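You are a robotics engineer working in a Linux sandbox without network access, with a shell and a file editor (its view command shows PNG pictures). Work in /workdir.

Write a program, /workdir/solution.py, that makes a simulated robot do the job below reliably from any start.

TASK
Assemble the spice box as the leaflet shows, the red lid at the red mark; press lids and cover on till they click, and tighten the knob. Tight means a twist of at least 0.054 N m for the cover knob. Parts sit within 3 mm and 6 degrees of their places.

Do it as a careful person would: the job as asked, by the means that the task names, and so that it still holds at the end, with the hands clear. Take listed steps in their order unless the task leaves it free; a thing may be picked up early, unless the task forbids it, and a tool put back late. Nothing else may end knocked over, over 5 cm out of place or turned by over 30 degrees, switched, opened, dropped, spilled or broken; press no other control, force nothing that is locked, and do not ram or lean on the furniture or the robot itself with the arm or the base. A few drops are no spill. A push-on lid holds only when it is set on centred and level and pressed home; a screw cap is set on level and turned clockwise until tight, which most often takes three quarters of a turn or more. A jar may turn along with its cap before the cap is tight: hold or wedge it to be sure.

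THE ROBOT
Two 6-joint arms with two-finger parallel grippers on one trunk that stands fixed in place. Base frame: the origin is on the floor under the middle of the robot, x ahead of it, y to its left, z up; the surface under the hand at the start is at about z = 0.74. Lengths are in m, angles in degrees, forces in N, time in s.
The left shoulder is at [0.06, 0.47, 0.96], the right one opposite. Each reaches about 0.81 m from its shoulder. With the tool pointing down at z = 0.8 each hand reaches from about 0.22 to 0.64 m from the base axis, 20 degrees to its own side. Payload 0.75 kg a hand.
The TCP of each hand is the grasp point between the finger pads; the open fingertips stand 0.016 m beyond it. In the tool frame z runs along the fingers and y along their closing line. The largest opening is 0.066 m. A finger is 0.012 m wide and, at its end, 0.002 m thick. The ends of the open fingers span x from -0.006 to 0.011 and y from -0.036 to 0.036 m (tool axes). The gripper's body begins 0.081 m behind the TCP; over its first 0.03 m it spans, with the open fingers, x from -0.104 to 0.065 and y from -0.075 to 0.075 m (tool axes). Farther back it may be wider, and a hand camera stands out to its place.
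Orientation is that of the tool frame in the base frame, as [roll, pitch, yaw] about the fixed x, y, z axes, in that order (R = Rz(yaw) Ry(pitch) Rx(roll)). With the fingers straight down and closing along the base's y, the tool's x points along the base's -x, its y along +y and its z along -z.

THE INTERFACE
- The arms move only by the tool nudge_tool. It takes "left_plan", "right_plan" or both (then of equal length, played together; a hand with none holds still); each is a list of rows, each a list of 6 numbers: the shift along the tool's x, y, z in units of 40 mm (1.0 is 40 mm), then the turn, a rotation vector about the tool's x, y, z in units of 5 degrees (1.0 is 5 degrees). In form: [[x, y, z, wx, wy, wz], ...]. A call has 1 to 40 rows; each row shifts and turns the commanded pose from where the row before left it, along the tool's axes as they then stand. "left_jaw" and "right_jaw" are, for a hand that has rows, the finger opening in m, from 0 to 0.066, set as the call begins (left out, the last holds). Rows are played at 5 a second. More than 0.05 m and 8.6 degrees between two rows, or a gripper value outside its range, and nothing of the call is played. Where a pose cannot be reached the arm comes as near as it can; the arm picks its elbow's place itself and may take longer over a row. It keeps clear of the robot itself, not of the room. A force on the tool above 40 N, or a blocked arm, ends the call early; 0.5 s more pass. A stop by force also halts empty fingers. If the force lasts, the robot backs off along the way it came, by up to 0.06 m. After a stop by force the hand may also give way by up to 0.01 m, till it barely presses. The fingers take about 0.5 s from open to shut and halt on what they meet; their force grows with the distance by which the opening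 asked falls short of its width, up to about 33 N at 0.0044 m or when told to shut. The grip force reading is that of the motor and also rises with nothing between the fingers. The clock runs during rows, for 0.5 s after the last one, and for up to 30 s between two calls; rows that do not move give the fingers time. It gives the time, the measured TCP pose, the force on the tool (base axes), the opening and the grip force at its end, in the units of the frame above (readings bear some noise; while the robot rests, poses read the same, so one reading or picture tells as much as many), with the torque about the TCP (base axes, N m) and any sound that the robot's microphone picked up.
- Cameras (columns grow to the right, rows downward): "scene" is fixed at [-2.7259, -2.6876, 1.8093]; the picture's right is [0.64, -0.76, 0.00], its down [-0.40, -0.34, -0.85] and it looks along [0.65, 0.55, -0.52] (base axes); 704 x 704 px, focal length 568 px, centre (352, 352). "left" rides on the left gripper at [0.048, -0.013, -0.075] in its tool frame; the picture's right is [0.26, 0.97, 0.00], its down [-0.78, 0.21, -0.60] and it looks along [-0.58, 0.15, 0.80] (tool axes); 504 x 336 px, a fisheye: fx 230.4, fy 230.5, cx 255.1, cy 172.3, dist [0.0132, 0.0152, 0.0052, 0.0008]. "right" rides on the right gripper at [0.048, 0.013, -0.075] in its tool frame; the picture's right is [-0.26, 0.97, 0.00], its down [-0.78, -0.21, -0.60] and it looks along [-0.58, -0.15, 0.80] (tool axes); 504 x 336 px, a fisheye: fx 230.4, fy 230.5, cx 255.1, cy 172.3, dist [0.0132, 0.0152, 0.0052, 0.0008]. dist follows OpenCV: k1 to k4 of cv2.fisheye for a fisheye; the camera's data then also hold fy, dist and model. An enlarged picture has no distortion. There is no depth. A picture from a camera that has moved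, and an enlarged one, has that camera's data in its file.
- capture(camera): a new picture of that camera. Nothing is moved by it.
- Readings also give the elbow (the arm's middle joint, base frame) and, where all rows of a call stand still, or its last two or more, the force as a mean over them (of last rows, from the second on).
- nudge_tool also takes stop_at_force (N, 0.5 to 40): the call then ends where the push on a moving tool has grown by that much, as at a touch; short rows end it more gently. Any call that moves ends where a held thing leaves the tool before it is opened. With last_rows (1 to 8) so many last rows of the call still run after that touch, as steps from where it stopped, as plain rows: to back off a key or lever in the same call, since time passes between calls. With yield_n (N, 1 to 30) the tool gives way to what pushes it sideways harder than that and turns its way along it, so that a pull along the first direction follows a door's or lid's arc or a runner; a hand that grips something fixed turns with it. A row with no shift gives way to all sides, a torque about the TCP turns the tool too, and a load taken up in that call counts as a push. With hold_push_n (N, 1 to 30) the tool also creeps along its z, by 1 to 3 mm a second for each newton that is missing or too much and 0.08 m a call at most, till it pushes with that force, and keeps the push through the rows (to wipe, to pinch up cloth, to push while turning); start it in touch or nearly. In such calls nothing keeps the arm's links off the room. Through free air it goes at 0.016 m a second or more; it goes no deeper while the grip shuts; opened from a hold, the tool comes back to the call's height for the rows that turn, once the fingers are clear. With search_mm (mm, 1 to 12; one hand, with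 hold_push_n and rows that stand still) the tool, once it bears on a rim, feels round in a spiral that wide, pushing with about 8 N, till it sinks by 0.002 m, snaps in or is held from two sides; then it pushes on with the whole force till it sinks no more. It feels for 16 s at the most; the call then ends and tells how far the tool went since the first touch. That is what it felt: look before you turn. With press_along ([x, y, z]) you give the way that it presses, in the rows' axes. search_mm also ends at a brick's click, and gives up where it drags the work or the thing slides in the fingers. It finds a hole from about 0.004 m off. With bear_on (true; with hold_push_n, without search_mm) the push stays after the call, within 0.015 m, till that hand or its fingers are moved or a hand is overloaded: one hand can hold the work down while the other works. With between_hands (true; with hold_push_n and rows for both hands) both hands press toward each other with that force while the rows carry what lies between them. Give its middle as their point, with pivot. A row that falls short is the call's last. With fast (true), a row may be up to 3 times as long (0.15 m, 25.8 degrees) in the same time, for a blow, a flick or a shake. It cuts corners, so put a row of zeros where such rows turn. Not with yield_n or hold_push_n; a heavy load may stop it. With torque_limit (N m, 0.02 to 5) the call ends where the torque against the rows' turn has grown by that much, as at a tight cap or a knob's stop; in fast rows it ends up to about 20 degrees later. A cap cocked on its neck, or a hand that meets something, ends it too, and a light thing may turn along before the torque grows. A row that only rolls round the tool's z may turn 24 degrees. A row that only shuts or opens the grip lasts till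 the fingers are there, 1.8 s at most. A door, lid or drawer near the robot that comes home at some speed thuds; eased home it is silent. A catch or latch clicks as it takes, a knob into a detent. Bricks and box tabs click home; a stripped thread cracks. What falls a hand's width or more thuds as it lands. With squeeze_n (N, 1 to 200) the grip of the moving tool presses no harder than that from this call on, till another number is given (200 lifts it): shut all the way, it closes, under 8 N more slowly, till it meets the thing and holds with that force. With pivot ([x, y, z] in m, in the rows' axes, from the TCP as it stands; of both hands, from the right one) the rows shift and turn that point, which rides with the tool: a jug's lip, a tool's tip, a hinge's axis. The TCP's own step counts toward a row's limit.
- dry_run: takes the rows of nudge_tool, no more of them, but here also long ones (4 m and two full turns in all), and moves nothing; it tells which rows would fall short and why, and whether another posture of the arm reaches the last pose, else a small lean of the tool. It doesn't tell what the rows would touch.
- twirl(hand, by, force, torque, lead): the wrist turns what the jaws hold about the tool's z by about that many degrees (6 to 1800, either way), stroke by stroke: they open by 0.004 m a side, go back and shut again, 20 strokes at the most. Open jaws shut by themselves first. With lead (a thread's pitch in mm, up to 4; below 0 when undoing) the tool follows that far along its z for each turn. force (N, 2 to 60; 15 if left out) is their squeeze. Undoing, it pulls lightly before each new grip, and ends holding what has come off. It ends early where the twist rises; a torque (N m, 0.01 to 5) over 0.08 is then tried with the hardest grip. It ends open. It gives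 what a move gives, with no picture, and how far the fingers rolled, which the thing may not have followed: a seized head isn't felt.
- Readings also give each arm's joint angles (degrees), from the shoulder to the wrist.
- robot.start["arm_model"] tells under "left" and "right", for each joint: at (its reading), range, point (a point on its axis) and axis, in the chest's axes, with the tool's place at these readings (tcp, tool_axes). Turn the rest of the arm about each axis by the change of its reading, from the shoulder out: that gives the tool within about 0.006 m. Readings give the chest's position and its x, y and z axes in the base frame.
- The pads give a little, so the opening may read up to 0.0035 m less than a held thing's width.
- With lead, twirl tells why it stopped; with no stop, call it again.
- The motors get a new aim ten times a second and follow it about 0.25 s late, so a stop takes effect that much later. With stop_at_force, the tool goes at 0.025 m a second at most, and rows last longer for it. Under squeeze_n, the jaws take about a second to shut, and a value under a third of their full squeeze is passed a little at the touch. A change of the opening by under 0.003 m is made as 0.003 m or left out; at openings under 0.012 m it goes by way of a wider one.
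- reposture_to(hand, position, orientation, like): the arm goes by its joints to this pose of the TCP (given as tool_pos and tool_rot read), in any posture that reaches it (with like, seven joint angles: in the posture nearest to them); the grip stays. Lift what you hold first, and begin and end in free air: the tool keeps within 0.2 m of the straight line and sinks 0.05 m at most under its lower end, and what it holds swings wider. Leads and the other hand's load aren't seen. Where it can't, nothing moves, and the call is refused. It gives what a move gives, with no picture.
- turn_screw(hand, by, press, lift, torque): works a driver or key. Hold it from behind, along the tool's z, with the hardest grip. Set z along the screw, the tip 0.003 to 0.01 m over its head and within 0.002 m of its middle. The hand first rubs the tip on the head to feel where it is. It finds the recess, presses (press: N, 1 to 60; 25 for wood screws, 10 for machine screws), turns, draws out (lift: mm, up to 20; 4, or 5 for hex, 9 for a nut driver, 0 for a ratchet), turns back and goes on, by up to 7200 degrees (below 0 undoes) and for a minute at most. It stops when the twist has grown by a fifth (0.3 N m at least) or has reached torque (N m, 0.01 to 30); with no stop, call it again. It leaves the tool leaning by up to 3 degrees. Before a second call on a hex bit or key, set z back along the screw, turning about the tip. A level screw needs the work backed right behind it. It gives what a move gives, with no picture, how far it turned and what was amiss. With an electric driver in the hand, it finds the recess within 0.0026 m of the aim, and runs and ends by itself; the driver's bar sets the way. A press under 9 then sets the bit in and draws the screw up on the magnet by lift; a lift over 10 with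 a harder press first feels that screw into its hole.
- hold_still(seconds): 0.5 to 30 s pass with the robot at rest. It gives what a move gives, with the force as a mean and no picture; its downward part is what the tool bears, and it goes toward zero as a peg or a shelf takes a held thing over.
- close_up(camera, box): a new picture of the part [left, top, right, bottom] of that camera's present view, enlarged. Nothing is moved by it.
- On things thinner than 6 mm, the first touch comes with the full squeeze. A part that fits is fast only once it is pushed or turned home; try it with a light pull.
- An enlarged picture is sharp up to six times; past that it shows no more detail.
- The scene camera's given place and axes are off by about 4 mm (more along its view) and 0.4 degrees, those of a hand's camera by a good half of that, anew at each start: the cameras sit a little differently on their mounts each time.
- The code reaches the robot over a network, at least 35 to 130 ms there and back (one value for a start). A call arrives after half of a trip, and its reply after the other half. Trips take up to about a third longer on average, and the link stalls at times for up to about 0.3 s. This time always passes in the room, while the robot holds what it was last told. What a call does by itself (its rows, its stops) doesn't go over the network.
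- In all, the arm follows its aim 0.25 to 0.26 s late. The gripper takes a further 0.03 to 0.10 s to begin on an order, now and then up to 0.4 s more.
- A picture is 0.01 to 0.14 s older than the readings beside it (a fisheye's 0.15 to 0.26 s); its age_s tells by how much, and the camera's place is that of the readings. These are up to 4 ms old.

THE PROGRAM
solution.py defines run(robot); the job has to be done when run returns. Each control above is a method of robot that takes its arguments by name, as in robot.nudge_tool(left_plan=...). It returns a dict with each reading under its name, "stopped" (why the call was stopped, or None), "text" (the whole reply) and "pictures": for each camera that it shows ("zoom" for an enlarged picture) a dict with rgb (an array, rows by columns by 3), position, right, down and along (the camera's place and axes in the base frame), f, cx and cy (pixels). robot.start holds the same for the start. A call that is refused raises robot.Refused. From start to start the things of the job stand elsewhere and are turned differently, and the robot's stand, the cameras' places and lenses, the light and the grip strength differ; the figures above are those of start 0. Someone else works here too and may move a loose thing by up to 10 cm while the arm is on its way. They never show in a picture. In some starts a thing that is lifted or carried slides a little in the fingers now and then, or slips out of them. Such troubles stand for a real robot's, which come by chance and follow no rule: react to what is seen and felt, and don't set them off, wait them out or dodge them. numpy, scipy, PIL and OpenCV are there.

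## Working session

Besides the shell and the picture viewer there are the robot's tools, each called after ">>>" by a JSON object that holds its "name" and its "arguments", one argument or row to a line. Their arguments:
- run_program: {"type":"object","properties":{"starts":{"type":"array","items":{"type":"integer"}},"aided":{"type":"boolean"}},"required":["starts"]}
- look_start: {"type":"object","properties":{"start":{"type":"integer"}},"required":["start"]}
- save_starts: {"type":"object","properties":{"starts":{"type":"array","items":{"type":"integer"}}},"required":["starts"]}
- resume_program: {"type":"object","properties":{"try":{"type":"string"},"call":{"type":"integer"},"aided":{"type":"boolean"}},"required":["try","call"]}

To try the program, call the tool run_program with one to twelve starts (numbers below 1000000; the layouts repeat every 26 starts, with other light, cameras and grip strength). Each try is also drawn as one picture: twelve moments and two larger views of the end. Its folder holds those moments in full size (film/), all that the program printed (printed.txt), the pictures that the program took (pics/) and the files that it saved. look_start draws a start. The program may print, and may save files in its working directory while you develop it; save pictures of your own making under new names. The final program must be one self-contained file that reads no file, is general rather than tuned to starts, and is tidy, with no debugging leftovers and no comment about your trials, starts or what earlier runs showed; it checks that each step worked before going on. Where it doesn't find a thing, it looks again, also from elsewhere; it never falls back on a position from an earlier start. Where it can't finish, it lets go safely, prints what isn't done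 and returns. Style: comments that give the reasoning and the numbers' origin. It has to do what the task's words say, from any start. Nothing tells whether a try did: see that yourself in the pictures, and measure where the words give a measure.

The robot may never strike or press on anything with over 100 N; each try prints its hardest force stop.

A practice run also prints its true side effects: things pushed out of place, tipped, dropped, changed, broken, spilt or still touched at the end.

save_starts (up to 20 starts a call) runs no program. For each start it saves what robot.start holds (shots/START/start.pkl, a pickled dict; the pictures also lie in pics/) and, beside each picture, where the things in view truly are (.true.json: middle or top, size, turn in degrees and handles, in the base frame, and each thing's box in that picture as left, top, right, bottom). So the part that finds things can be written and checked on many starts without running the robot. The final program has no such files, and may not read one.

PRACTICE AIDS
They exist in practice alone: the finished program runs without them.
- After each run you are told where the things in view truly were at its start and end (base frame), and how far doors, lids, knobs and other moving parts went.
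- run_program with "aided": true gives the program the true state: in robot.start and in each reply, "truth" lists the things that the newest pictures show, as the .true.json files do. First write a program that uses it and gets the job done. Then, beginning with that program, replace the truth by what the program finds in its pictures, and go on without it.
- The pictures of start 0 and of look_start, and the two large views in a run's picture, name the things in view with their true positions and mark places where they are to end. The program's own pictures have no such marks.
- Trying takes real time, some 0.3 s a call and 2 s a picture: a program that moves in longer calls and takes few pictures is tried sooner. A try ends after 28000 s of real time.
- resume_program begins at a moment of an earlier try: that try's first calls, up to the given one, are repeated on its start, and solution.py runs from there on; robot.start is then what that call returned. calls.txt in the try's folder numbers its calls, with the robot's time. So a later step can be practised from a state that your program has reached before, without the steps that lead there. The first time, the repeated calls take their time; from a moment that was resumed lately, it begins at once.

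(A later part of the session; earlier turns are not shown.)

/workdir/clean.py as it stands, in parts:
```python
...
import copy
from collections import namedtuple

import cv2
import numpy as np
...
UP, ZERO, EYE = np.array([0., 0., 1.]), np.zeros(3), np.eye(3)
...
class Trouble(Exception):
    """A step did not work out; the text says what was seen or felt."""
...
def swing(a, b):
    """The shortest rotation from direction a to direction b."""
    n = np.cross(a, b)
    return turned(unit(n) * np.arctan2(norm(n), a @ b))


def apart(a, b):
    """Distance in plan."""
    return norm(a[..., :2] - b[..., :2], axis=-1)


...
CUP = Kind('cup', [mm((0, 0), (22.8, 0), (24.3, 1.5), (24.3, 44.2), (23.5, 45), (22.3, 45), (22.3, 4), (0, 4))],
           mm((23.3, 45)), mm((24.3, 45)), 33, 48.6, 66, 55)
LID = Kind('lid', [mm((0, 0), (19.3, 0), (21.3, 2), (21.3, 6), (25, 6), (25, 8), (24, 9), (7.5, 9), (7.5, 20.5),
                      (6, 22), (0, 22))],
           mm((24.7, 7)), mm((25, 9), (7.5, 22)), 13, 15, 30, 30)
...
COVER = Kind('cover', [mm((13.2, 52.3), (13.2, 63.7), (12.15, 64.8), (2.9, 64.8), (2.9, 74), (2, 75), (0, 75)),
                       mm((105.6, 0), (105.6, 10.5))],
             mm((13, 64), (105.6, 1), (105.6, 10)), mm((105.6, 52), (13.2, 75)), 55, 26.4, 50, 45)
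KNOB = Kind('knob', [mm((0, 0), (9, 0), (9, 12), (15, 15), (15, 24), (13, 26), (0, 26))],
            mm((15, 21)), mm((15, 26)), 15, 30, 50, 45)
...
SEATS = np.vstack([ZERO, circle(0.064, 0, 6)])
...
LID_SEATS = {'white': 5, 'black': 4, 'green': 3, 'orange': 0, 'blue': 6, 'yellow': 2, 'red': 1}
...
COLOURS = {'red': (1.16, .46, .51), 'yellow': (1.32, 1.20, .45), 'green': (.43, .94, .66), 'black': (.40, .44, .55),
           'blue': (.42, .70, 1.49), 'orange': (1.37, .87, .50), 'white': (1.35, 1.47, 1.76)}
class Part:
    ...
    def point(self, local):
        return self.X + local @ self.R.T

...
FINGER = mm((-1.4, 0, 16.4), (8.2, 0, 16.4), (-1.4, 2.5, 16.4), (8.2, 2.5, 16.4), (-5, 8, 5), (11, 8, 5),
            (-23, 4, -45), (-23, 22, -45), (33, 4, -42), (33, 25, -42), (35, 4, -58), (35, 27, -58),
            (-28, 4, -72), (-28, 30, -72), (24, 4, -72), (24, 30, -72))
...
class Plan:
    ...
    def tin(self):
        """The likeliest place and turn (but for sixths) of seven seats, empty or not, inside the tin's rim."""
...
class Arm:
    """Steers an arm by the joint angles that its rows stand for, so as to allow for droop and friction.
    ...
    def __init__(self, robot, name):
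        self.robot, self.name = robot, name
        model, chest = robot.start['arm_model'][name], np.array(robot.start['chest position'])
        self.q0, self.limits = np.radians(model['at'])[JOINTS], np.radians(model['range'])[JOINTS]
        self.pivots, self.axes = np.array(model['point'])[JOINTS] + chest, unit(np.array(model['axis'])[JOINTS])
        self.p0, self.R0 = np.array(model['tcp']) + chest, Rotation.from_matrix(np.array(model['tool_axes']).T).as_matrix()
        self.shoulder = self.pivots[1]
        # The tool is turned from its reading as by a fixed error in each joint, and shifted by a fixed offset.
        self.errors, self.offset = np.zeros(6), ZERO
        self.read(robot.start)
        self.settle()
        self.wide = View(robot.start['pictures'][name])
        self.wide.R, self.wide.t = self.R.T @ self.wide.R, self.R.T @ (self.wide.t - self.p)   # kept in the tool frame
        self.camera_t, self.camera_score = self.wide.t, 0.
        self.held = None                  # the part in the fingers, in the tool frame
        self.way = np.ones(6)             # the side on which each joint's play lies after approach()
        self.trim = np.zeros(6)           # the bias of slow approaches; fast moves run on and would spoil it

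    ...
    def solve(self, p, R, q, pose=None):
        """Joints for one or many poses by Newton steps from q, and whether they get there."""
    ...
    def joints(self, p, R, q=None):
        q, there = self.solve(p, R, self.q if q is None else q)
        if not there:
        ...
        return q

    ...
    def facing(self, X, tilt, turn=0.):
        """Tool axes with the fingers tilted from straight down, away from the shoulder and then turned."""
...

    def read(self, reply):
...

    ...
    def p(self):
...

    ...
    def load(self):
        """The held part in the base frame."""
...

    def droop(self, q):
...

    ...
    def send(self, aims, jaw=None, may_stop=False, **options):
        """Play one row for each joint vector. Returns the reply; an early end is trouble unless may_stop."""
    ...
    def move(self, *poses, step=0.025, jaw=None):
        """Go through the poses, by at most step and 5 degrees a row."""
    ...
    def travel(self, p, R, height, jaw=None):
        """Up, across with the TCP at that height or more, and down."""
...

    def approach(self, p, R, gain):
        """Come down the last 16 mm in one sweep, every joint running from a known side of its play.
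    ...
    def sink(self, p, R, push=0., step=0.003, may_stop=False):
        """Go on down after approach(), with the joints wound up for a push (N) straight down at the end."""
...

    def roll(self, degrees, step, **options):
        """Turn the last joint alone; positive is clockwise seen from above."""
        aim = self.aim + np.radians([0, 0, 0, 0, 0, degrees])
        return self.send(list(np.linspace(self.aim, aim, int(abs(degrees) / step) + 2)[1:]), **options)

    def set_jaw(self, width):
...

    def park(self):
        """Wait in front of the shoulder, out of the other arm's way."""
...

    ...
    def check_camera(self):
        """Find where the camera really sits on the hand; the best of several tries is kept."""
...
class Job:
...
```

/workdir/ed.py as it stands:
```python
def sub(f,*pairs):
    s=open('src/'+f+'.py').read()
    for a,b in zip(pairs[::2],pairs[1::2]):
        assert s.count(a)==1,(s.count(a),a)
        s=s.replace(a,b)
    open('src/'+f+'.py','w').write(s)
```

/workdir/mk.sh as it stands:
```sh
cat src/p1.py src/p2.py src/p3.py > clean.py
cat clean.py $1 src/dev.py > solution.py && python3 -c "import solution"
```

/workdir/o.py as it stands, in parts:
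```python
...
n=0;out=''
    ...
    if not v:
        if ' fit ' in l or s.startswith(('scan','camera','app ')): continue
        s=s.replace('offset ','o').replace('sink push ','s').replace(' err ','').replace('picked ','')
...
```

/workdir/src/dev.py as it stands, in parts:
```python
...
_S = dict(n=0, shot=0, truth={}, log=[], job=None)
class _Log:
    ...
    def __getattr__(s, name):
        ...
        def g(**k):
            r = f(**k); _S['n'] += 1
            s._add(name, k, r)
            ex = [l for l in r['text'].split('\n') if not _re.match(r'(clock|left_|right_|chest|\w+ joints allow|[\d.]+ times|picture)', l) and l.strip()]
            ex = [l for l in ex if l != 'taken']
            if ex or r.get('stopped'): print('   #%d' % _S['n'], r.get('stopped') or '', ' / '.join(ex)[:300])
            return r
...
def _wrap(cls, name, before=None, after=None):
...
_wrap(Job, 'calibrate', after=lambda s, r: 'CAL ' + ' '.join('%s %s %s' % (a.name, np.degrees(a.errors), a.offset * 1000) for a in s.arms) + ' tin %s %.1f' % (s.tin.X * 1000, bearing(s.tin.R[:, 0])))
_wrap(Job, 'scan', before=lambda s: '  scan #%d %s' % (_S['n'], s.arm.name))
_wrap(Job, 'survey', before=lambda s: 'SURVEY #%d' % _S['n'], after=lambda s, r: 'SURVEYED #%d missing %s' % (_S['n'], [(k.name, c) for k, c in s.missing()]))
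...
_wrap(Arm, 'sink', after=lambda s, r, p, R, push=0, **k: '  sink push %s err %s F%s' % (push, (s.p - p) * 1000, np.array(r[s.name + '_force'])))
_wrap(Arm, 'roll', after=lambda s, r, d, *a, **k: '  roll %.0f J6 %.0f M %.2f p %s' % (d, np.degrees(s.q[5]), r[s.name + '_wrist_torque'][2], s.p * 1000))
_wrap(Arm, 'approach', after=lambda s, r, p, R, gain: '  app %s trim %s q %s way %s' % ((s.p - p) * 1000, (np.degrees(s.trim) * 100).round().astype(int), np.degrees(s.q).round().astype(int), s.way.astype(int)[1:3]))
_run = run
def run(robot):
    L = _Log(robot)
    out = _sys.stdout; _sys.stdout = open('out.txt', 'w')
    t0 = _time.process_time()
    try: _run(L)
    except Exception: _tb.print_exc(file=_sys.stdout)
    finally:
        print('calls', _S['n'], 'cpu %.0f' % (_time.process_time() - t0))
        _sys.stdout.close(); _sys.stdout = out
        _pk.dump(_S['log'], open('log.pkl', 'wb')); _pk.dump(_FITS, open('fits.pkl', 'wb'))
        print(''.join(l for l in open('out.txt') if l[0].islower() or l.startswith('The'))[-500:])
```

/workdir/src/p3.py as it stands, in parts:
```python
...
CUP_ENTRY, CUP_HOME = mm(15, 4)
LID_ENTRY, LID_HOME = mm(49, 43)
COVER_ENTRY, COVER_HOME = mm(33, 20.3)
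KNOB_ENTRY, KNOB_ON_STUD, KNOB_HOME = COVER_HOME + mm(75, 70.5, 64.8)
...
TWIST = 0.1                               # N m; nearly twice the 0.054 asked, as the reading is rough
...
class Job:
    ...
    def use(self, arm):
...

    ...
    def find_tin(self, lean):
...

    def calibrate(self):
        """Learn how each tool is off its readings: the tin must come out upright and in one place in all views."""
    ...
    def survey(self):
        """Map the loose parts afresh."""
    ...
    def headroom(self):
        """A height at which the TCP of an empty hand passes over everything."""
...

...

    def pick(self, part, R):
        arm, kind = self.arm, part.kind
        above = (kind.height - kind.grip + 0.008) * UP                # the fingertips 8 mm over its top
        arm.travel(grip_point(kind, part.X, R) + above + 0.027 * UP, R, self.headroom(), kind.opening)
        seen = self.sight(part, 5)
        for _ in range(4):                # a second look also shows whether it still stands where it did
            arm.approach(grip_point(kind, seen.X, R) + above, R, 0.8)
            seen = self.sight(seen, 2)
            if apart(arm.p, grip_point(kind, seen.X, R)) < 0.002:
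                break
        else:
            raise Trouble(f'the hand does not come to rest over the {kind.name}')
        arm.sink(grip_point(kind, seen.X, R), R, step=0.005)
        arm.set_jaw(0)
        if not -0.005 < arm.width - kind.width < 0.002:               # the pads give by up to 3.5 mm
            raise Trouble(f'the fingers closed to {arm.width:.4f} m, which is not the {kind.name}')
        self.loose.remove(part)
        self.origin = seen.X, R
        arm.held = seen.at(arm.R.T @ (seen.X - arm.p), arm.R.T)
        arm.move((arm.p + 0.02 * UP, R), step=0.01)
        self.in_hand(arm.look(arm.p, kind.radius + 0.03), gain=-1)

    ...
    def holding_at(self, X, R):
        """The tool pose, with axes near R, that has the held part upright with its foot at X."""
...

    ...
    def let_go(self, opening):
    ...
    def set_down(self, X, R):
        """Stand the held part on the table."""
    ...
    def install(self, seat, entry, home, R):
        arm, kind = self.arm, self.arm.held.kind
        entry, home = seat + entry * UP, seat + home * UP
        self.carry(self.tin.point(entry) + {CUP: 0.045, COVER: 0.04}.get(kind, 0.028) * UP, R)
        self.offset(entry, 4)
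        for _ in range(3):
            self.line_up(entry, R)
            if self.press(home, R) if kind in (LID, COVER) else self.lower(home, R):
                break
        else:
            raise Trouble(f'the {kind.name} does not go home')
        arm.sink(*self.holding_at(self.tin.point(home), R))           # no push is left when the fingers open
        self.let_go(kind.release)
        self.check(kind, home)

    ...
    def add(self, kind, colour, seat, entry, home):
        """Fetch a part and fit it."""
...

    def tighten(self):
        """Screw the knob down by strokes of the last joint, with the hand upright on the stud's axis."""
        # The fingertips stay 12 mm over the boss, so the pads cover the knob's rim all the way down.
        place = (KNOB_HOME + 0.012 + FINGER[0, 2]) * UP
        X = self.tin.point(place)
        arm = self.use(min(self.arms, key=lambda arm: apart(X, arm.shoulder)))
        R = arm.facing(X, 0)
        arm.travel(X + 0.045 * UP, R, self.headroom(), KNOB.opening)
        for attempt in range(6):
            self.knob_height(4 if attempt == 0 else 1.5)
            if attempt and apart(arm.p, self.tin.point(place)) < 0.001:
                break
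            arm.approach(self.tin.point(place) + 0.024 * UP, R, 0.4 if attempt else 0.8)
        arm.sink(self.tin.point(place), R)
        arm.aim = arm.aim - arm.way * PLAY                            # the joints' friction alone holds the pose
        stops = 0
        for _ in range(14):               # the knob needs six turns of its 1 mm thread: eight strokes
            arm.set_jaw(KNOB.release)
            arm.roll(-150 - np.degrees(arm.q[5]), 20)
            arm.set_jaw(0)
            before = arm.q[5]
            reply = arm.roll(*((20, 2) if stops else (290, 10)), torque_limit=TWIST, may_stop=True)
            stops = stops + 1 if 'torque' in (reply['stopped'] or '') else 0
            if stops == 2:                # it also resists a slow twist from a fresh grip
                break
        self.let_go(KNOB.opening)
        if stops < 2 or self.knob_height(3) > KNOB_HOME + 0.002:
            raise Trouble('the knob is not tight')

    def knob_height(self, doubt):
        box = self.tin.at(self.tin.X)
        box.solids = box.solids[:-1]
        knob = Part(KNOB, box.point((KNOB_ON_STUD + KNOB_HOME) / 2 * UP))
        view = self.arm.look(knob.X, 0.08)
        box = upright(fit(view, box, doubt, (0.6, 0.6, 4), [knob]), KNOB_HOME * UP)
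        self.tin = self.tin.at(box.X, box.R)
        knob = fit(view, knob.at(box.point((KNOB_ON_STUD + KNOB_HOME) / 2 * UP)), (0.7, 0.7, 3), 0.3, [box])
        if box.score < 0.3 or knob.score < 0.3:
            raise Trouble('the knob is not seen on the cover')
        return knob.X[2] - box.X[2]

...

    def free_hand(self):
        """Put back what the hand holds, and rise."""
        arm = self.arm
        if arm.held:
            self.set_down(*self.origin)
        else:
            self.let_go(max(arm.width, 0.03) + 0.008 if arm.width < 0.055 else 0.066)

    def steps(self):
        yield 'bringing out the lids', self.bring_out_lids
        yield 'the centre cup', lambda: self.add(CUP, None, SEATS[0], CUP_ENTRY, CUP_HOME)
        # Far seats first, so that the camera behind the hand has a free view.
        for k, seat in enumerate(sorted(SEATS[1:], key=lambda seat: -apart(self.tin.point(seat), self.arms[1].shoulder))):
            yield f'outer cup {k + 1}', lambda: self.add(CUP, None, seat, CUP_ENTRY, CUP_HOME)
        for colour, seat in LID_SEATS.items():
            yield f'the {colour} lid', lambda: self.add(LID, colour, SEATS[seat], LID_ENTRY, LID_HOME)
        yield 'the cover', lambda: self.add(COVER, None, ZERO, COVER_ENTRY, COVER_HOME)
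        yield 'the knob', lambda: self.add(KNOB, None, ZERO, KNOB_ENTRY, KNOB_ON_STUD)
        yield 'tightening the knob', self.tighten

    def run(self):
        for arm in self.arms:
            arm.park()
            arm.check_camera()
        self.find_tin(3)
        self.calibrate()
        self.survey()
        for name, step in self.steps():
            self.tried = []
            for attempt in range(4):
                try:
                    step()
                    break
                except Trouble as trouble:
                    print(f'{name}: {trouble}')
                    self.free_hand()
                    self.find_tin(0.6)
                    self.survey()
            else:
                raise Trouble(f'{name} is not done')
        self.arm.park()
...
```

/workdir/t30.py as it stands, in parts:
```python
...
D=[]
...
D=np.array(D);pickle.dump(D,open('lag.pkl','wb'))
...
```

View /workdir/v/a.png

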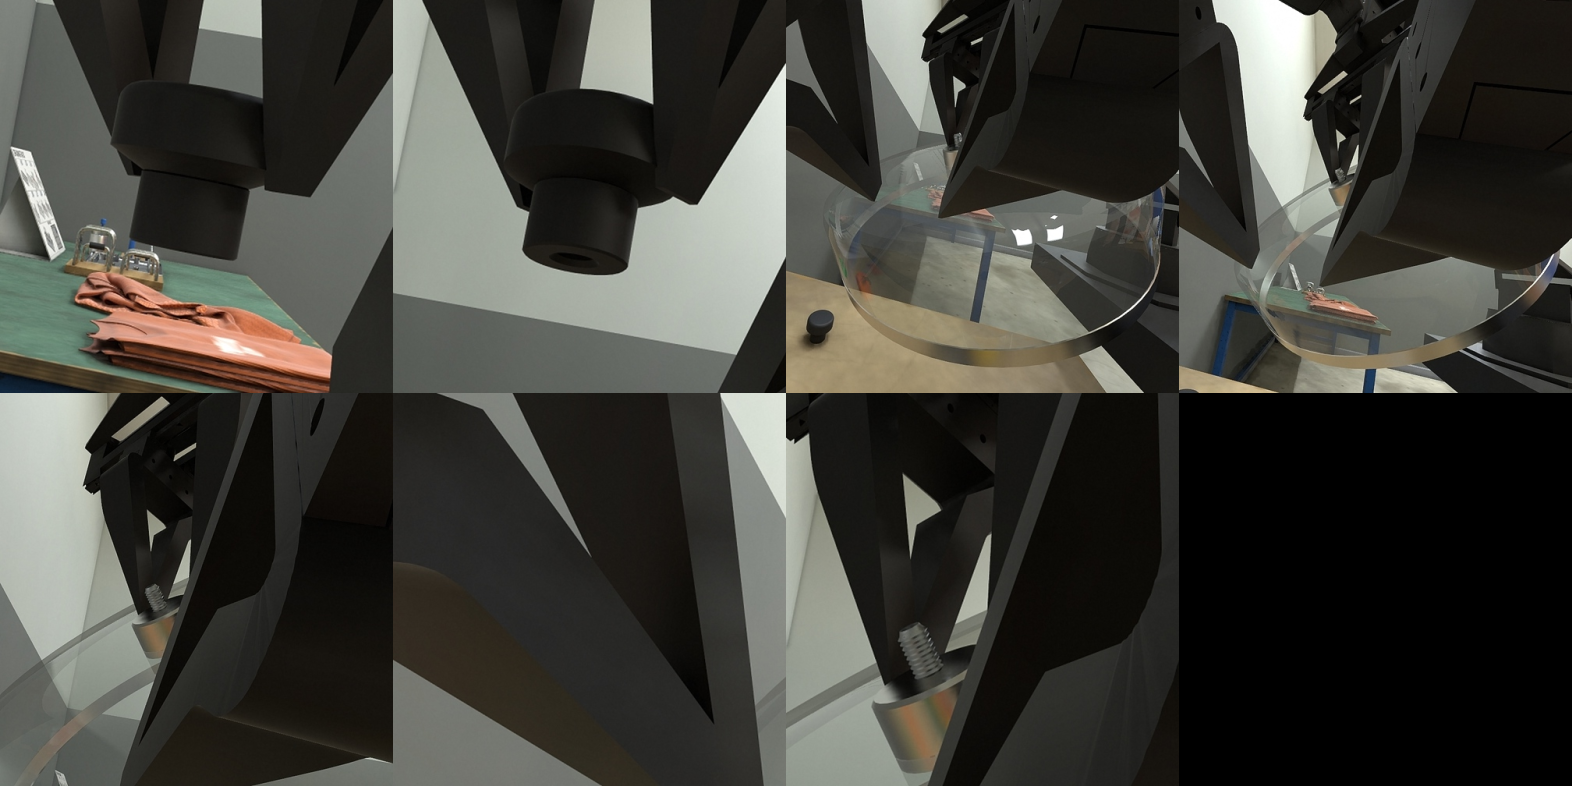

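```bash
cd /workdir && sed -i '/matplotlib/d;/^f,ax/,$d' t30.py && cat >> t30.py <<'E'
for lo,hi in ((0,36),(36,42),(42,48),(48,55),(55,65),(65,80),(80,100),(100,170)):
    for fast in (0,1):
        s=D[(D[:,4]>lo)&(D[:,4]<=hi)&((D[:,1]>.007)==fast)]
        if len(s): print(lo,hi,'fast' if fast else 'slow',len(s),'J2 %.2f±%.2f J3 %.2f±%.2f (%.1f %.1f) J5 %.2f±%.2f'%(s[:,9].mean(),s[:,9].std(),s[:,10].mean(),s[:,10].std(),s[:,10].min(),s[:,10].max(),s[:,12].mean(),s[:,12].std()))
E
python3 t30.py 029_start0 029_start5 025_start0 025_start3; python3 t29.py runs/029_start5 left 454 484
```

```text
0 36 slow 2 J2 0.54±0.00 J3 0.07±0.25 (-0.2 0.3) J5 -0.11±0.14
0 36 fast 1 J2 -1.26±0.00 J3 0.30±0.00 (0.3 0.3) J5 -0.21±0.00
36 42 slow 4 J2 0.43±0.27 J3 0.42±0.78 (-0.6 1.5) J5 0.09±0.30
36 42 fast 2 J2 -0.46±0.07 J3 2.23±0.70 (1.5 2.9) J5 -1.14±0.20
42 48 slow 24 J2 0.12±0.76 J3 0.70±0.61 (-0.8 2.2) J5 -0.42±0.42
42 48 fast 14 J2 0.39±0.52 J3 0.14±0.64 (-1.0 1.3) J5 -0.14±0.39
48 55 slow 58 J2 0.40±0.48 J3 0.57±0.44 (-0.5 1.7) J5 -0.23±0.34
48 55 fast 71 J2 0.19±0.82 J3 -0.19±0.66 (-1.5 1.6) J5 0.01±0.43
55 65 slow 60 J2 0.52±0.43 J3 0.26±0.62 (-1.1 1.6) J5 0.07±0.45
55 65 fast 32 J2 -0.09±0.88 J3 -0.29±0.73 (-2.2 0.9) J5 0.14±0.43
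65 80 slow 48 J2 0.35±0.60 J3 0.36±0.38 (-0.9 1.1) J5 -0.05±0.30
65 80 fast 91 J2 0.04±0.75 J3 -0.11±0.60 (-2.2 1.0) J5 -0.00±0.36
80 100 slow 51 J2 0.39±0.55 J3 0.21±0.36 (-0.9 0.9) J5 0.03±0.27
80 100 fast 54 J2 -0.18±0.78 J3 0.01±0.49 (-1.2 0.8) J5 0.13±0.33
100 170 slow 65 J2 0.08±0.56 J3 0.21±0.45 (-1.2 0.9) J5 0.13±0.37
100 170 fast 121 J2 -0.16±0.53 J3 0.10±0.47 (-1.0 1.5) J5 0.13±0.39
455 21 t718.8 q [50.   50.48 42.57 -2.68 88.78 -2.49] lag [-0.12 -0.06  0.47  0.02 -0.56 -0.17] rd [-0.08  0.13] z889.5 None
457 9 t721.7 q [49.93 50.43 45.38 -3.08 85.81 -2.09] lag [ 0.23  0.1   0.95  0.14 -0.62 -0.09] rd [ 0.07 -0.08] z875.3 None
459 9 t724.6 q [49.98 51.35 47.82 -3.1  82.34 -2.16] lag [ 0.16 -0.28  1.88  0.05 -1.39  0.02] rd [-0.05  0.08] z853.5 None
460 4 t726.1 q [50.   51.29 49.28 -3.11 81.05 -2.06] lag [ 0.13 -0.22  0.42  0.07 -0.09 -0.08] rd [0.01 0.02] z846.6 None
461 8 t728.4 q [  50.03   51.32   49.12   -3.08   81.29 -149.31] lag [ 0.11 -0.25  0.58  0.04 -0.33 -0.77] rd [-0.02  0.08] z847.1 None
462 4 t730.0 q [  50.01   51.32   49.13   -3.18   81.31 -149.71] lag [ 0.12 -0.25  0.57  0.14 -0.35 -0.37] rd [-0.02  0.07] z847.1 None
463 30 t731.0 q [  50.22   51.44   48.91   -3.25   81.53 -143.98] lag [ -0.09  -0.37   0.79   0.2   -0.58 283.9 ] rd [-0.04  0.09] z847.1 STOP
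464 4 t732.6 q [  50.21   51.37   49.05   -3.09   81.33 -144.12] lag [ 0.01  0.07 -0.15 -0.16  0.2   0.13] rd [0.03 0.05] z847.0 None
465 1 t733.4 q [  50.18   51.41   49.05   -3.1    81.24 -149.95] lag [ 0.04  0.03 -0.14 -0.14  0.3   0.08] rd [-0.01  0.15] z846.6 None
466 4 t735.0 q [  50.17   51.41   49.06   -3.19   81.28 -149.94] lag [ 0.05  0.03 -0.15 -0.06  0.25  0.08] rd [-0.01  0.14] z846.6 None
467 11 t737.1 q [  50.18   51.45   48.94   -3.17   81.62 -143.34] lag [ 0.04 -0.01 -0.03 -0.08 -0.08 13.48] rd [-0.05  0.06] z846.9 STOP
468 4 t739.0 q [  50.2    51.42   48.9    -3.08   81.62 -143.25] lag [-0.01  0.03  0.03 -0.09 -0.   -0.1 ] rd [-0.02 -0.  ] z847.3 None
469 6 t740.8 q [  50.2    49.9    45.04   -3.15   87.2  -143.33] lag [-0.02 -0.78 -1.14 -0.02  0.89 -0.01] rd [-0.   -0.04] z882.4 None
471 4 t743.0 q [  50.18   49.86   44.52   -3.12   87.62 -143.38] lag [ 0.   -0.74 -0.62 -0.04  0.47  0.04] rd [ 0.04 -0.02] z885.5 None
472 6 t744.8 q [  50.23   49.99   37.65   -3.22   95.08 -143.34] lag [-0.04  0.29 -1.63  0.05  0.94  0.  ] rd [0.01 0.05] z920.3 None
473 32 t751.9 q [48.3  27.42 76.18 -3.09 71.72 -3.67] lag [ 0.27 -0.75  0.   -0.03  0.2   0.41] rd [-0.02  0.12] z929.4 None
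476 4 t755.0 q [48.31 27.56 77.29 -2.64 71.2  -3.68] lag [ 0.26  0.78 -0.24 -0.05  0.44  0.58] rd [0.04 0.01] z922.3 None
478 6 t757.9 q [50.16 48.81 44.97 -3.46 88.07 -1.67] lag [ 0.16  0.95 -1.3  -0.11  0.69  0.32] rd [-0.01  0.13] z893.6 None
480 8 t760.6 q [50.16 49.21 47.3  -3.45 84.21 -1.94] lag [ 0.17  0.74  0.01  0.41  0.27 -0.05] rd [-0.11  0.2 ] z877.4 None
482 10 t763.7 q [50.19 50.62 49.32 -2.89 81.18 -2.11] lag [ 0.09  0.73 -0.04  0.03  0.32  0.18] rd [-0.02  0.08] z852.9 None
483 4 t765.1 q [50.19 50.72 49.36 -2.89 81.14 -2.11] lag [ 0.1   0.62 -0.08  0.04  0.36  0.18] rd [-0.02  0.04] z851.7 None
```

```bash
cd /workdir && cat > e.py <<'E'

def run(robot):
    j=Job(robot);r,l=j.arms
    for a in j.arms: a.park()
    a=l
    X=np.array([.40,.01,.90]);R=a.facing(X,0)
    a.travel(X,R,.93)
    def show(t): print('E',t,'%.2f %.2f %.2f'%tuple(np.degrees(a.aim-a.q-a.droop(a.q))[[1,2,4]]),'J3 %.1f'%np.degrees(a.q[2]),'z %.1f'%(a.p[2]*1000))
    def go(z,n):
        q=a.joints(X+z*UP,R);aim=q+a.droop(q);a.send(list(np.linspace(a.aim,aim,n+1)[1:]));show('go %.0f/%d'%(z*1000,n))
    e=np.radians([0,0,0,0,0,1.])
    for kind in ('still','tiny','roll','still','tiny','roll'):
        for z,n in ((-.024,8),(0,8),(-.024,2),(0,2)):
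            go(z,n)
            for k in range(2):
                b=a.aim
                a.send({'still':[b]*4,'tiny':[b+.02*e,b,b+.02*e,b],'roll':[b+2*e,b,b+2*e,b]}[kind]);show('   '+kind)
E
sh mk.sh e.py
```

```text
(no output)
```

>>> {"name": "run_program", "arguments": {
  "starts": [0],
  "aided": true
}}

```text
start 0: the program ran to its end; ended at 118 s after 75 calls; force stops 0; side effects: none; picture: runs/030_start0/film.png
truly, at the start (base frame, m): spice tin middle [0.406, 0.014, 0.756], turned -91.0 degrees; spice cup middle [0.331, 0.172, 0.762], turned 104.0 degrees; spice cup middle [0.476, 0.222, 0.762], turned 6.0 degrees; spice cup middle [0.561, 0.364, 0.762], turned -8.0 degrees; spice cup middle [0.244, 0.273, 0.762], turned -89.0 degrees; spice cup middle [0.244, 0.171, 0.762], turned 20.0 degrees; spice cup middle [0.326, 0.284, 0.762], turned 157.0 degrees; spice cup middle [0.454, 0.296, 0.762], turned 158.0 degrees; red cup lid middle [0.594, -0.09, 0.751], turned -41.0 degrees; yellow cup lid middle [0.558, 0.164, 0.751], turned -93.0 degrees; green cup lid middle [0.624, -0.289, 0.751], turned -92.0 degrees; black cup lid middle [0.557, -0.007, 0.751], turned -91.0 degrees; white cup lid middle [0.575, 0.282, 0.751], turned -89.0 degrees; blue cup lid middle [0.596, 0.088, 0.751], turned -79.0 degrees; orange cup lid middle [0.575, -0.182, 0.751], turned -147.0 degrees; clear cover middle [0.386, -0.227, 0.777], turned -86.0 degrees
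truly, at the end (base frame, m): spice tin middle [0.406, 0.014, 0.756], turned -91.0 degrees; spice cup middle [0.331, 0.172, 0.762], turned 104.0 degrees; spice cup middle [0.476, 0.222, 0.762], turned 6.0 degrees; spice cup middle [0.561, 0.364, 0.762], turned -8.0 degrees; spice cup middle [0.244, 0.273, 0.762], turned -89.0 degrees; spice cup middle [0.244, 0.171, 0.762], turned 20.0 degrees; spice cup middle [0.326, 0.284, 0.762], turned 157.0 degrees; spice cup middle [0.454, 0.296, 0.762], turned 158.0 degrees; red cup lid middle [0.594, -0.09, 0.751], turned -41.0 degrees; yellow cup lid middle [0.558, 0.164, 0.751], turned -93.0 degrees; green cup lid middle [0.624, -0.289, 0.751], turned -92.0 degrees; black cup lid middle [0.557, -0.007, 0.751], turned -91.0 degrees; white cup lid middle [0.575, 0.282, 0.751], turned -89.0 degrees; blue cup lid middle [0.596, 0.088, 0.751], turned -79.0 degrees; orange cup lid middle [0.575, -0.182, 0.751], turned -147.0 degrees; clear cover middle [0.386, -0.227, 0.777], turned -86.0 degrees
calls 75 cpu 0
```

```bash
cd /workdir && grep '^E' runs/030_start0/out.txt | cut -c3- | paste - - -
```

```text
go -24/8 -0.04 1.15 -0.69 J3 41.1 z 881.5	   still -0.04 1.09 -0.64 J3 41.1 z 881.2	   still -0.02 1.00 -0.57 J3 41.2 z 881.0
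go 0/8 -0.20 -0.71 0.19 J3 39.0 z 894.4	   still -0.22 -0.63 0.13 J3 38.9 z 894.6	   still -0.16 -0.69 0.23 J3 38.9 z 894.9
go -24/2 -0.00 0.82 -0.51 J3 41.4 z 880.2	   still 0.02 0.70 -0.41 J3 41.5 z 879.8	   still 0.04 0.64 -0.37 J3 41.6 z 879.7
go 0/2 -0.36 -0.41 -0.15 J3 38.7 z 894.4	   still -0.20 -0.53 -0.08 J3 38.8 z 895.3	   still -0.28 -0.30 -0.23 J3 38.5 z 895.7
go -24/8 0.07 0.31 -0.18 J3 41.9 z 878.3	   tiny 0.06 0.27 -0.13 J3 41.9 z 878.0	   tiny 0.04 0.29 -0.23 J3 41.9 z 877.9
go 0/8 -0.21 -0.26 -0.04 J3 38.5 z 896.6	   tiny -0.21 -0.19 -0.00 J3 38.4 z 896.9	   tiny -0.21 -0.19 -0.11 J3 38.4 z 897.0
go -24/2 -0.12 1.29 -0.76 J3 40.9 z 881.5	   tiny -0.09 1.20 -0.70 J3 41.0 z 881.3	   tiny -0.13 1.23 -0.69 J3 41.0 z 881.1
go 0/2 -0.27 0.21 -0.34 J3 38.0 z 898.4	   tiny -0.19 0.49 -0.50 J3 37.8 z 900.7	   tiny -0.22 0.53 -0.20 J3 37.7 z 900.5
go -24/8 -0.01 0.99 -0.37 J3 41.2 z 881.0	   roll -0.09 1.05 -0.45 J3 41.2 z 880.5	   roll -0.08 0.87 -0.48 J3 41.3 z 879.7
go 0/8 -0.54 0.37 -0.44 J3 37.9 z 896.6	   roll -0.44 0.19 -0.15 J3 38.1 z 896.6	   roll -0.45 0.25 -0.30 J3 38.0 z 896.8
go -24/2 -0.24 1.28 -0.83 J3 40.9 z 880.2	   roll -0.15 0.30 -0.35 J3 41.9 z 876.1	   roll -0.12 0.21 -0.19 J3 42.0 z 875.9
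go 0/2 -0.34 -0.92 0.34 J3 39.2 z 891.9	   roll -0.29 -0.06 -0.06 J3 38.3 z 896.8	   roll -0.37 0.55 -0.49 J3 37.7 z 899.2
go -24/8 -0.12 1.43 -0.70 J3 40.8 z 882.2	   still -0.14 1.30 -0.64 J3 40.9 z 881.3	   still -0.23 1.40 -0.77 J3 40.8 z 881.0
go 0/8 -0.42 0.30 -0.29 J3 37.9 z 897.4	   still -0.48 0.45 -0.38 J3 37.8 z 897.6	   still -0.39 0.33 -0.24 J3 37.9 z 897.8
go -24/2 -0.21 0.63 -0.32 J3 41.6 z 877.2	   still -0.19 0.54 -0.25 J3 41.7 z 876.9	   still -0.14 0.41 -0.16 J3 41.8 z 876.7
go 0/2 -0.44 -1.47 0.49 J3 39.7 z 888.1	   still -0.51 -1.14 0.23 J3 39.4 z 889.1	   still -0.42 -1.24 0.34 J3 39.5 z 889.5
go -24/8 -0.05 1.09 -0.63 J3 41.1 z 881.1	   tiny -0.02 0.71 -0.39 J3 41.5 z 879.5	   tiny -0.02 0.68 -0.35 J3 41.5 z 879.3
go 0/8 -0.32 0.72 -0.61 J3 37.5 z 900.6	   tiny -0.34 0.37 -0.13 J3 37.9 z 898.5	   tiny -0.32 0.51 -0.50 J3 37.7 z 899.5
go -24/2 -0.09 0.51 -0.21 J3 41.7 z 877.7	   tiny -0.07 0.38 -0.10 J3 41.8 z 877.2	   tiny -0.24 0.68 -0.33 J3 41.5 z 877.1
go 0/2 -0.27 -0.43 0.09 J3 38.7 z 895.1	   tiny -0.39 0.19 -0.32 J3 38.1 z 897.2	   tiny -0.50 0.78 -0.48 J3 37.5 z 899.1
go -24/8 -0.13 1.50 -0.76 J3 40.7 z 882.5	   roll -0.15 1.33 -0.67 J3 40.9 z 881.4	   roll -0.20 1.39 -0.78 J3 40.8 z 881.2
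go 0/8 -0.42 0.75 -0.74 J3 37.5 z 899.8	   roll -0.50 1.06 -0.97 J3 37.2 z 900.6	   roll -0.42 0.78 -0.36 J3 37.5 z 899.9
go -24/2 -0.21 1.14 -0.62 J3 41.1 z 879.8	   roll -0.28 0.47 -0.50 J3 41.7 z 875.7	   roll -0.33 0.60 -0.27 J3 41.6 z 875.8
go 0/2 -0.41 -1.10 0.50 J3 39.3 z 890.2	   roll -0.34 0.07 -0.14 J3 38.2 z 897.0	   roll -0.36 0.12 -0.17 J3 38.1 z 897.1
```

```bash
cd /workdir && grep -l "torque grew" runs/*/*.txt | head; for r in $(grep -l "torque grew" runs/0[01]*/*.txt runs/02[0-4]*/*.txt | xargs -n1 dirname | sort -u); do echo $r; python3 - $r <<'E'
import sys,pickle,numpy as np
try: L=pickle.load(open(sys.argv[1]+'/log.pkl','rb'))
except Exception as e: print(e);sys.exit()
c=0
for n,(nm,k,d) in enumerate(L):
    if k.get('torque_limit'):
        s='left' if 'left_plan' in k else 'right';P=np.array(k[s+'_plan'])
        print(n,s,len(P),'sum',(P.sum(0)*[40,40,40,5,5,5]).round(1),{a:b for a,b in k.items() if 'plan' not in a},d[s+'_tool_pos'],d[s+'_gripper_width'],d[s+'_force'][2],d[s+'_wrist_torque'][2],(d['stopped'] or '')[:20])
E
done | cut -c1-220 | tail -50
```

```text
runs/022_start10/printed.txt
runs/029_start0/out.txt
runs/029_start5/out.txt
runs/022_start10
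[Errno 2] No such file or directory: 'runs/022_start10/log.pkl'
```

```bash
cd /workdir && ls runs/022_start10 runs/021*; cut -c1-230 runs/022_start10/printed.txt | tail -45; grep -n "torque_limit" runs/022_start10/calls.txt | cut -c1-300 | head -3
```

```text
runs/021_start10:
calls.txt
film
film.png
log.pkl
o000.jpg
o001.jpg
o002.jpg
o003.jpg
o004.jpg
o005.jpg
o006.jpg
o007.jpg
o008.jpg
o009.jpg
o010.jpg
o011.jpg
o012.jpg
o013.jpg
o014.jpg
o015.jpg
o016.jpg
out.txt
pics
printed.txt
solution.py

runs/022_start10:
calls.txt
film
film.png
pics
printed.txt
solution.py
[([0.44, -0.041, 0.756], -90.0), ([0.798], -72.0), ([0.84], -141.0)] [0.4394, -0.0425, 0.8554] 140.0 0.04 None []
[([0.44, -0.041, 0.756], -90.0), ([0.798], -72.0), ([0.839], -70.0)] [0.4395, -0.0448, 0.8537] 139.6 0.01 None []
[([0.439, -0.041, 0.756], -92.0), ([0.798], -74.0), ([0.839], 1.0)] [0.4381, -0.0446, 0.8521] 139.9 0.06 None []
[([0.437, -0.039, 0.756], -94.0), ([0.798], -76.0), ([0.838], -178.0)] [0.4352, -0.0417, 0.8529] 29.2 -0.15 stopped in row 19 (right hand): the torque grew by the amount asked; the commanded pose is now the measured one []
0.06
[([0.437, -0.04, 0.756], -96.0), ([0.798], -78.0), ([0.838], -179.0)] [0.4353, -0.042, 0.8525] -98.8 -0.17 stopped in row 3 (right hand): the torque grew by the amount asked; the commanded pose is now the measured one []
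0.08
[([0.437, -0.04, 0.756], -97.0), ([0.798], -79.0), ([0.838], 179.0)] [0.4356, -0.042, 0.8525] -96.8 -0.2 stopped in row 3 (right hand): the torque grew by the amount asked; the commanded pose is now the measured one []
0.1
[([0.437, -0.039, 0.756], -99.0), ([0.798], -81.0), ([0.838], 178.0)] [0.4355, -0.0419, 0.8525] -95.5 -0.15 stopped in row 3 (right hand): the torque grew by the amount asked; the commanded pose is now the measured one []
0.15
[([0.437, -0.039, 0.756], -100.0), ([0.798], -83.0), ([0.838], 176.0)] [0.4358, -0.0419, 0.8525] -93.5 -0.18 stopped in row 3 (right hand): the torque grew by the amount asked; the commanded pose is now the measured one []
0.25
[([0.437, -0.04, 0.756], -104.0), ([0.798], -86.0), ([0.838], 172.0)] [0.4363, -0.0425, 0.8525] -89.7 -0.1 stopped in row 4 (right hand): the torque grew by the amount asked; the commanded pose is now the measured one []
[([0.437, -0.04, 0.756], -104.0), ([0.798], -86.0), ([0.838], 172.0)] [0.4359, -0.043, 0.8525] -89.9 -0.08 None []
```

```bash
cd /workdir && tail -28 runs/022_start10/solution.py | cut -c1-260
```

```text
import numpy as np
def run(robot):
    def tr(r):
        T={o['name']:o for o in robot.capture(camera='right')['truth']}
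        print([(T[n]['centre'][k:],T[n]['yaw']) for n,k in (('spice tin',0),('clear cover',2),('cover knob',2)) if n in T],r['right_tool_pos'],r['right_joint angles'][6],r['right_wrist_torque'][2],r['stopped'] and r['stopped'][:150],[l for l in r['text'].split
    def roll(d,step,**k):
        n=int(np.ceil(abs(d)/step));return robot.nudge_tool(right_plan=[[0,0,0,0,0,d/n/5]]*n,**k)
    def jaw(w): return robot.nudge_tool(right_plan=[[0]*6]*4,right_jaw=w)
    r=jaw(.045)
    for k in range(6):
        r=roll(-150-r['right_joint angles'][6],20);jaw(0.)
        r=roll(290,10,torque_limit=.1);tr(r)
        if r['stopped']: break
        r=jaw(.045)
    r=jaw(.045);r=roll(-100-r['right_joint angles'][6],20);jaw(0.)
    for lim in (.06,.08,.1,.15,.25):
        r=roll(30,2,torque_limit=lim);print(lim);tr(r)
    r=jaw(.045);tr(r)
```

```bash
cd /workdir && cat > t31.py <<'E'
import pickle,json,glob
from clean import *
class R_: start=pickle.load(open('shots/0/start.pkl','rb'))
a=Arm(R_,'left')
for d in np.arange(.56,.63,.005):
    o=[]
    for z in (.853,.88):
        X=a.shoulder*[1,1,0]+[d*.6,-d*.8,z];q,t=a.solve(X,a.facing(X,0),np.radians([53,50,45,0,85,0.]));o.append(round(np.degrees(q[2])) if t else None)
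    print(round(d,3),o)
for s in sorted(glob.glob('shots/*'),key=lambda s:int(s[6:])):
    for f in glob.glob(s+'/pics/*.true.json'):
        T=json.load(open(f));T=T if isinstance(T,list) else T.get('things',T)
        t=[o for o in T if o['name']=='spice tin']
        if t:
            c=np.array(t[0]['centre']);print(int(s[6:]),int(s[6:])%26,c[:2],round(np.hypot(c[0]-.06,.47-abs(c[1])),3),end=' | ');break
E
python3 t31.py
```

```text
0.56 [52, 49]
0.565 [49, 46]
0.57 [46, 43]
0.575 [43, 40]
0.58 [40, 35]
0.585 [35, 31]
0.59 [30, 24]
0.595 [24, None]
0.6 [None, None]
0.605 [None, None]
0.61 [None, None]
0.615 [None, None]
0.62 [None, None]
0.625 [None, None]
0 0 [0.406 0.014] 0.572 | 1 1 [0.391 0.001] 0.574 | 2 2 [ 0.445 -0.04 ] 0.577 | 3 3 [ 0.458 -0.044] 0.583 | 4 4 [0.411 0.069] 0.533 | 5 5 [0.43  0.048] 0.561 | 6 6 [ 0.395 -0.09 ] 0.507 | 7 7 [0.388 0.009] 0.566 | 8 8 [0.421 0.063] 0.544 | 9 9 [ 0.445 -0.04 ] 0.577 | 10 10 [ 0.441 -0.042] 0.573 | 11 11 [0.412 0.022] 0.57 | 12 12 [ 0.449 -0.049] 0.573 | 26 0 [0.406 0.015] 0.572 | 28 2 [ 0.445 -0.04 ] 0.577 | 29 3 [ 0.458 -0.044] 0.583 | 30 4 [0.411 0.069] 0.533 | 31 5 [0.43  0.048] 0.561 | 32 6 [ 0.395 -0.09 ] 0.507 | 33 7 [0.388 0.009] 0.566 | 34 8 [0.421 0.063] 0.544 | 35 9 [ 0.445 -0.04 ] 0.577 | 36 10 [ 0.441 -0.042] 0.573 | 37 11 [0.412 0.022] 0.57 | 38 12 [ 0.449 -0.049] 0.573 | 53 1 [0.391 0.001] 0.574 | 54 2 [ 0.445 -0.04 ] 0.577 | 55 3 [ 0.458 -0.044] 0.583 | 56 4 [0.411 0.069] 0.533 | 57 5 [0.43  0.048] 0.561 | 58 6 [ 0.395 -0.09 ] 0.507 | 59 7 [0.388 0.01 ] 0.565 | 60 8 [0.421 0.063] 0.544 | 
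```

```bash
cd /workdir && cat > /tmp/e1.py <<'E'
from ed import sub
sub('p2',
"""        self.shoulder = self.pivots[1]
""","""        self.shoulder = self.pivots[1]
        self.clockwise = np.sign(self.axes[5] @ self.R0[:, 2])        # the two arms count their last joints oppositely
""",
'''        """Turn the last joint alone; positive is clockwise seen from above."""
        aim = self.aim + np.radians([0, 0, 0, 0, 0, degrees])
''','''        """Turn the last joint alone; positive is clockwise seen from behind the hand."""
        aim = self.aim + np.radians([0, 0, 0, 0, 0, degrees * self.clockwise])
''')
s=open('src/p3.py').read()
a=s.index('    def tighten(self):');b=s.index('    def knob_height(self')
s=s[:a]+'''    def stroke(self, height, degrees, step):
        """Grip the knob afresh, its foot being that high in the box, and turn it. Tells if the twist stopped it."""
        arm = self.arm
        arm.set_jaw(KNOB.opening)
        arm.roll(-150 - np.degrees(arm.q[5]) * arm.clockwise, 20)     # the joint's range ends at 157 degrees
        # With the fingertips 11 mm over the foot, the pads are on the rim and clear of the cover's boss.
        p, R = self.tin.point((height + 0.011 + FINGER[0, 2]) * UP), swing(arm.R[:, 2], -UP) @ arm.R
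        for attempt in range(6):
            if apart(arm.p, p) < 0.002 and abs(arm.p[2] - p[2]) < 0.003 and arm.R[2, 2] < -np.cos(np.radians(1.2)):
                break
            arm.approach(p, R, 0.5)
        else:
            raise Trouble('the hand does not come to rest round the knob')
        self.grasp(KNOB)
        return 'torque' in (arm.roll(degrees, step, torque_limit=TWIST, may_stop=True)['stopped'] or '')

    def tighten(self):
        """Screw the knob down by strokes of the last joint, with the hand upright on the stud's axis."""
        X = self.tin.point((KNOB_ON_STUD + 0.045) * UP)
        arm = self.use(min(self.arms, key=lambda arm: apart(X, arm.shoulder)))
        arm.travel(X + 0.025 * UP, arm.facing(X, 10), self.headroom(), 0.066)
        self.knob_height(4)
        arm.move((self.tin.point((KNOB_ON_STUD + 0.04) * UP), arm.facing(X, 0)), step=0.01)
        height, tight = self.knob_height(1.5), False
        for _ in range(12):               # six turns of a 1 mm thread take eight strokes
            # A stop in a fast stroke may be the box's inertia, so a slow twist has to stop as well.
            tight = self.stroke(height, 290, 10) and self.stroke(KNOB_HOME, 20, 2)
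            if tight:
                break
            height = max(KNOB_HOME, height - 0.0008)
        arm.set_jaw(KNOB.opening)
        arm.roll(-np.degrees(arm.q[5]) * arm.clockwise, 20)
        arm.move((arm.p + 0.04 * UP, arm.facing(X, 10)), step=0.01)
        if self.knob_height(4) > KNOB_HOME + 0.002 or not tight:
            raise Trouble('the knob is not tight')

'''+s[b:]
open('src/p3.py','w').write(s)
sub('p3',
"""        arm.set_jaw(0)
        if not -0.005 < arm.width - kind.width < 0.002:               # the pads give by up to 3.5 mm
            raise Trouble(f'the fingers closed to {arm.width:.4f} m, which is not the {kind.name}')
        self.loose.remove(part)
""","""        self.grasp(kind)
        self.loose.remove(part)
""",
"""    def pick(self, part, R):
""","""    def grasp(self, kind):
        self.arm.set_jaw(0)
        if not -0.005 < self.arm.width - kind.width < 0.002:          # the pads give by up to 3.5 mm
            raise Trouble(f'the fingers closed to {self.arm.width:.4f} m, which is not the {kind.name}')

    def pick(self, part, R):
""")
E
python3 /tmp/e1.py 2>&1 || PYTHONPATH=. python3 /tmp/e1.py; python3 - <<'E'
import pickle,numpy as np
st=pickle.load(open('/workdir/shots/0/start.pkl','rb'))
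print(st['arm_model']['left']['range'],st['arm_model']['right']['range'])
E
```

```text
[[-175.0, 175.0], [-104.0, 70.0], [0.0, 0.0], [2.0, 178.0], [-175.0, 175.0], [-105.0, 126.0], [-175.0, 175.0]] [[-175.0, 175.0], [-104.0, 70.0], [0.0, 0.0], [2.0, 178.0], [-175.0, 175.0], [-105.0, 126.0], [-175.0, 175.0]]
```

```bash
cd /workdir && cat > /tmp/e2.py <<'E'
from ed import sub
sub('p3',
"arm.roll(-150 - np.degrees(arm.q[5]) * arm.clockwise, 20)     # the joint's range ends at 157 degrees",
"arm.roll(-160 - np.degrees(arm.q[5]) * arm.clockwise, 20)     # the joint's range ends at 175 degrees",
"six turns of a 1 mm thread take eight strokes","six turns of a 1 mm thread take seven strokes",
"self.stroke(height, 290, 10) and self.stroke(KNOB_HOME, 20, 2)","self.stroke(height, 320, 10) and self.stroke(height, 20, 2)",
"height - 0.0008)","height - 0.001 * 320 / 360)",
"""        arm.sink(*self.holding_at(self.tin.point(home), R))           # no push is left when the fingers open
        self.let_go(kind.release)
""","""        pose, arm.held = self.holding_at(self.tin.point(home), R), None
        arm.sink(*pose)                   # no push is left when the fingers open
        self.let_go(kind.release)
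""")
s=open('src/p3.py').read()
a=s.index('    def free_hand(self):')
s=s[:a]+'''    def free_hand(self):
        """Put back what the hand holds, and rise."""
        arm = self.arm
        if arm.held:
            self.set_down(*self.origin)
        else:
            self.let_go(min(max(arm.width, 0.025) + 0.007, 0.066))

    def prepare(self):
        for arm in self.arms:
            arm.park()
            arm.check_camera()
        self.find_tin(3)
        self.calibrate()
        self.survey()

    def outer_cup(self):
        """Far seats first, so that the camera behind the hand has a free view."""
        free = [seat for seat in SEATS if all(apart(seat, place) > 0 for _, place in self.tin.contents)]
        seat = max(free, key=lambda seat: apart(self.tin.point(seat), self.arms[1].shoulder))
        self.add(CUP, None, seat, CUP_ENTRY, CUP_HOME)

    def steps(self):
        return [('finding the parts', self.prepare),
                ('making the lids ready', self.bring_out_lids),
                ('the centre cup', partial(self.add, CUP, None, SEATS[0], CUP_ENTRY, CUP_HOME)),
                *((f'outer cup {k}', self.outer_cup) for k in range(1, 7)),
                *((f'the {colour} lid', partial(self.add, LID, colour, SEATS[seat], LID_ENTRY, LID_HOME))
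                  for colour, seat in LID_SEATS.items()),
                ('the cover', partial(self.add, COVER, None, ZERO, COVER_ENTRY, COVER_HOME)),
                ('the knob', partial(self.add, KNOB, None, ZERO, KNOB_ENTRY, KNOB_ON_STUD)),
                ('tightening the knob', self.tighten)]

    def attempt(self, name, step):
        """Try a step up to five times, taking stock after each failure."""
        self.tried = []
        for failures in range(5):
            try:
                if failures and self.ground:
                    self.free_hand()
                    self.find_tin(0.6)
                    self.survey()
                step()
                return True
            except Trouble as trouble:
                print(f'{name}: {trouble}')
        return False

    def withdraw(self):
        """Leave the work with both hands empty and clear of it."""
        for step in (self.free_hand, self.free_hand, partial(self.let_go, 0.066), self.arm.park):
            try:
                if self.arm.held or self.arm.width < 0.04 or step == self.arm.park:
                    step()
            except Trouble as trouble:
                print(f'withdrawing: {trouble}')

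    def run(self, steps):
        while steps and self.attempt(*steps[0]):
            del steps[0]
        self.withdraw()
        print('Not done: ' + ', '.join(name for name, _ in steps) + '.' if steps else 'The spice box is assembled.')


def run(robot):
    job = Job(robot)
    job.run(job.steps())
'''
open('src/p3.py','w').write(s)
sub('p1',"from collections import namedtuple\n","from collections import namedtuple\nfrom functools import partial\n")
sub('dev',
"_run = run\n","""_attempt = Job.attempt
class _Pk(_pk.Pickler):
    def persistent_id(s, o):
        if isinstance(o, _Log): return 'robot'
        if isinstance(o, Kind): return o.name.upper()
        for c in (Job, Arm, View, Part):
            if o is c: return c.__name__
def _att(self, name, step):
    with open('state_%d.pkl' % _S['n'], 'wb') as f: _Pk(f).dump((name, self))
    print('STEP #%d %s' % (_S['n'], name))
    return _attempt(self, name, step)
Job.attempt = _att
def _state(robot, path, n):
    class U(_pk.Unpickler):
        def persistent_load(s, k): return robot if k == 'robot' else globals()[k]
    _S['n'] = n; _S['log'] += [_S['log'][0]] * n
    name, job = U(open('/workdir/runs/%s/state_%d.pkl' % (path, n), 'rb')).load()
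    steps = job.steps()
    return job, steps[[a for a, _ in steps].index(name):]
_run = run
""",
"if l[0].islower() or l.startswith('The'))[-500:])","if l[0].islower() or l.startswith(('The', 'Not', 'Trace')))[-700:])",
"_wrap(Arm, 'roll', after=lambda s, r, d, *a, **k: '  roll %.0f J6 %.0f M %.2f p %s' % (d, np.degrees(s.q[5]), r[s.name + '_wrist_torque'][2], s.p * 1000))",
"_wrap(Job, 'stroke', after=lambda s, r, h, *a: '  stroke h%.1f %s J6 %.0f w%.1f M%.2f d%s' % ((h - KNOB_HOME) * 1000, r, np.degrees(s.arm.q[5]), s.arm.width * 1000, _S['log'][-1][2][s.arm.name + '_wrist_torque'][2], (s.arm.p - s.tin.point((h + .0274) * UP)) * 1000))",
"""            ex = [l for l in ex if l != 'taken']
            if ex or r.get('stopped'): print('   #%d' % _S['n'], r.get('stopped') or '', ' / '.join(ex)[:300])""",
"""            ex = [l.replace('; the commanded pose is now the measured one', '') for l in ex if l != 'taken']
            if ex: print('   #%d' % _S['n'], ' / '.join(ex)[:300])""")
sub('dev',"_wrap(Job, 'scan',","""_colour_name = colour_name
def colour_name(view, points, table):
    seen = np.log((view.colour(points) + 20) / (table + 20))
    m = sorted((round(float(norm(seen - np.log(c))), 2), n) for n, c in COLOURS.items())
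    print('    fit colour %s %s' % (m[:2], (points.mean(0)[:2] * 1000).round().astype(int)))
    return _colour_name(view, points, table)
_wrap(Job, 'scan',""")
E
PYTHONPATH=. python3 /tmp/e2.py; sed -i "s/s.startswith(('scan','camera','app '))/s.startswith(('scan','camera','app ','STEP'))/" o.py; sh mk.sh
```

```text
(no output)
```

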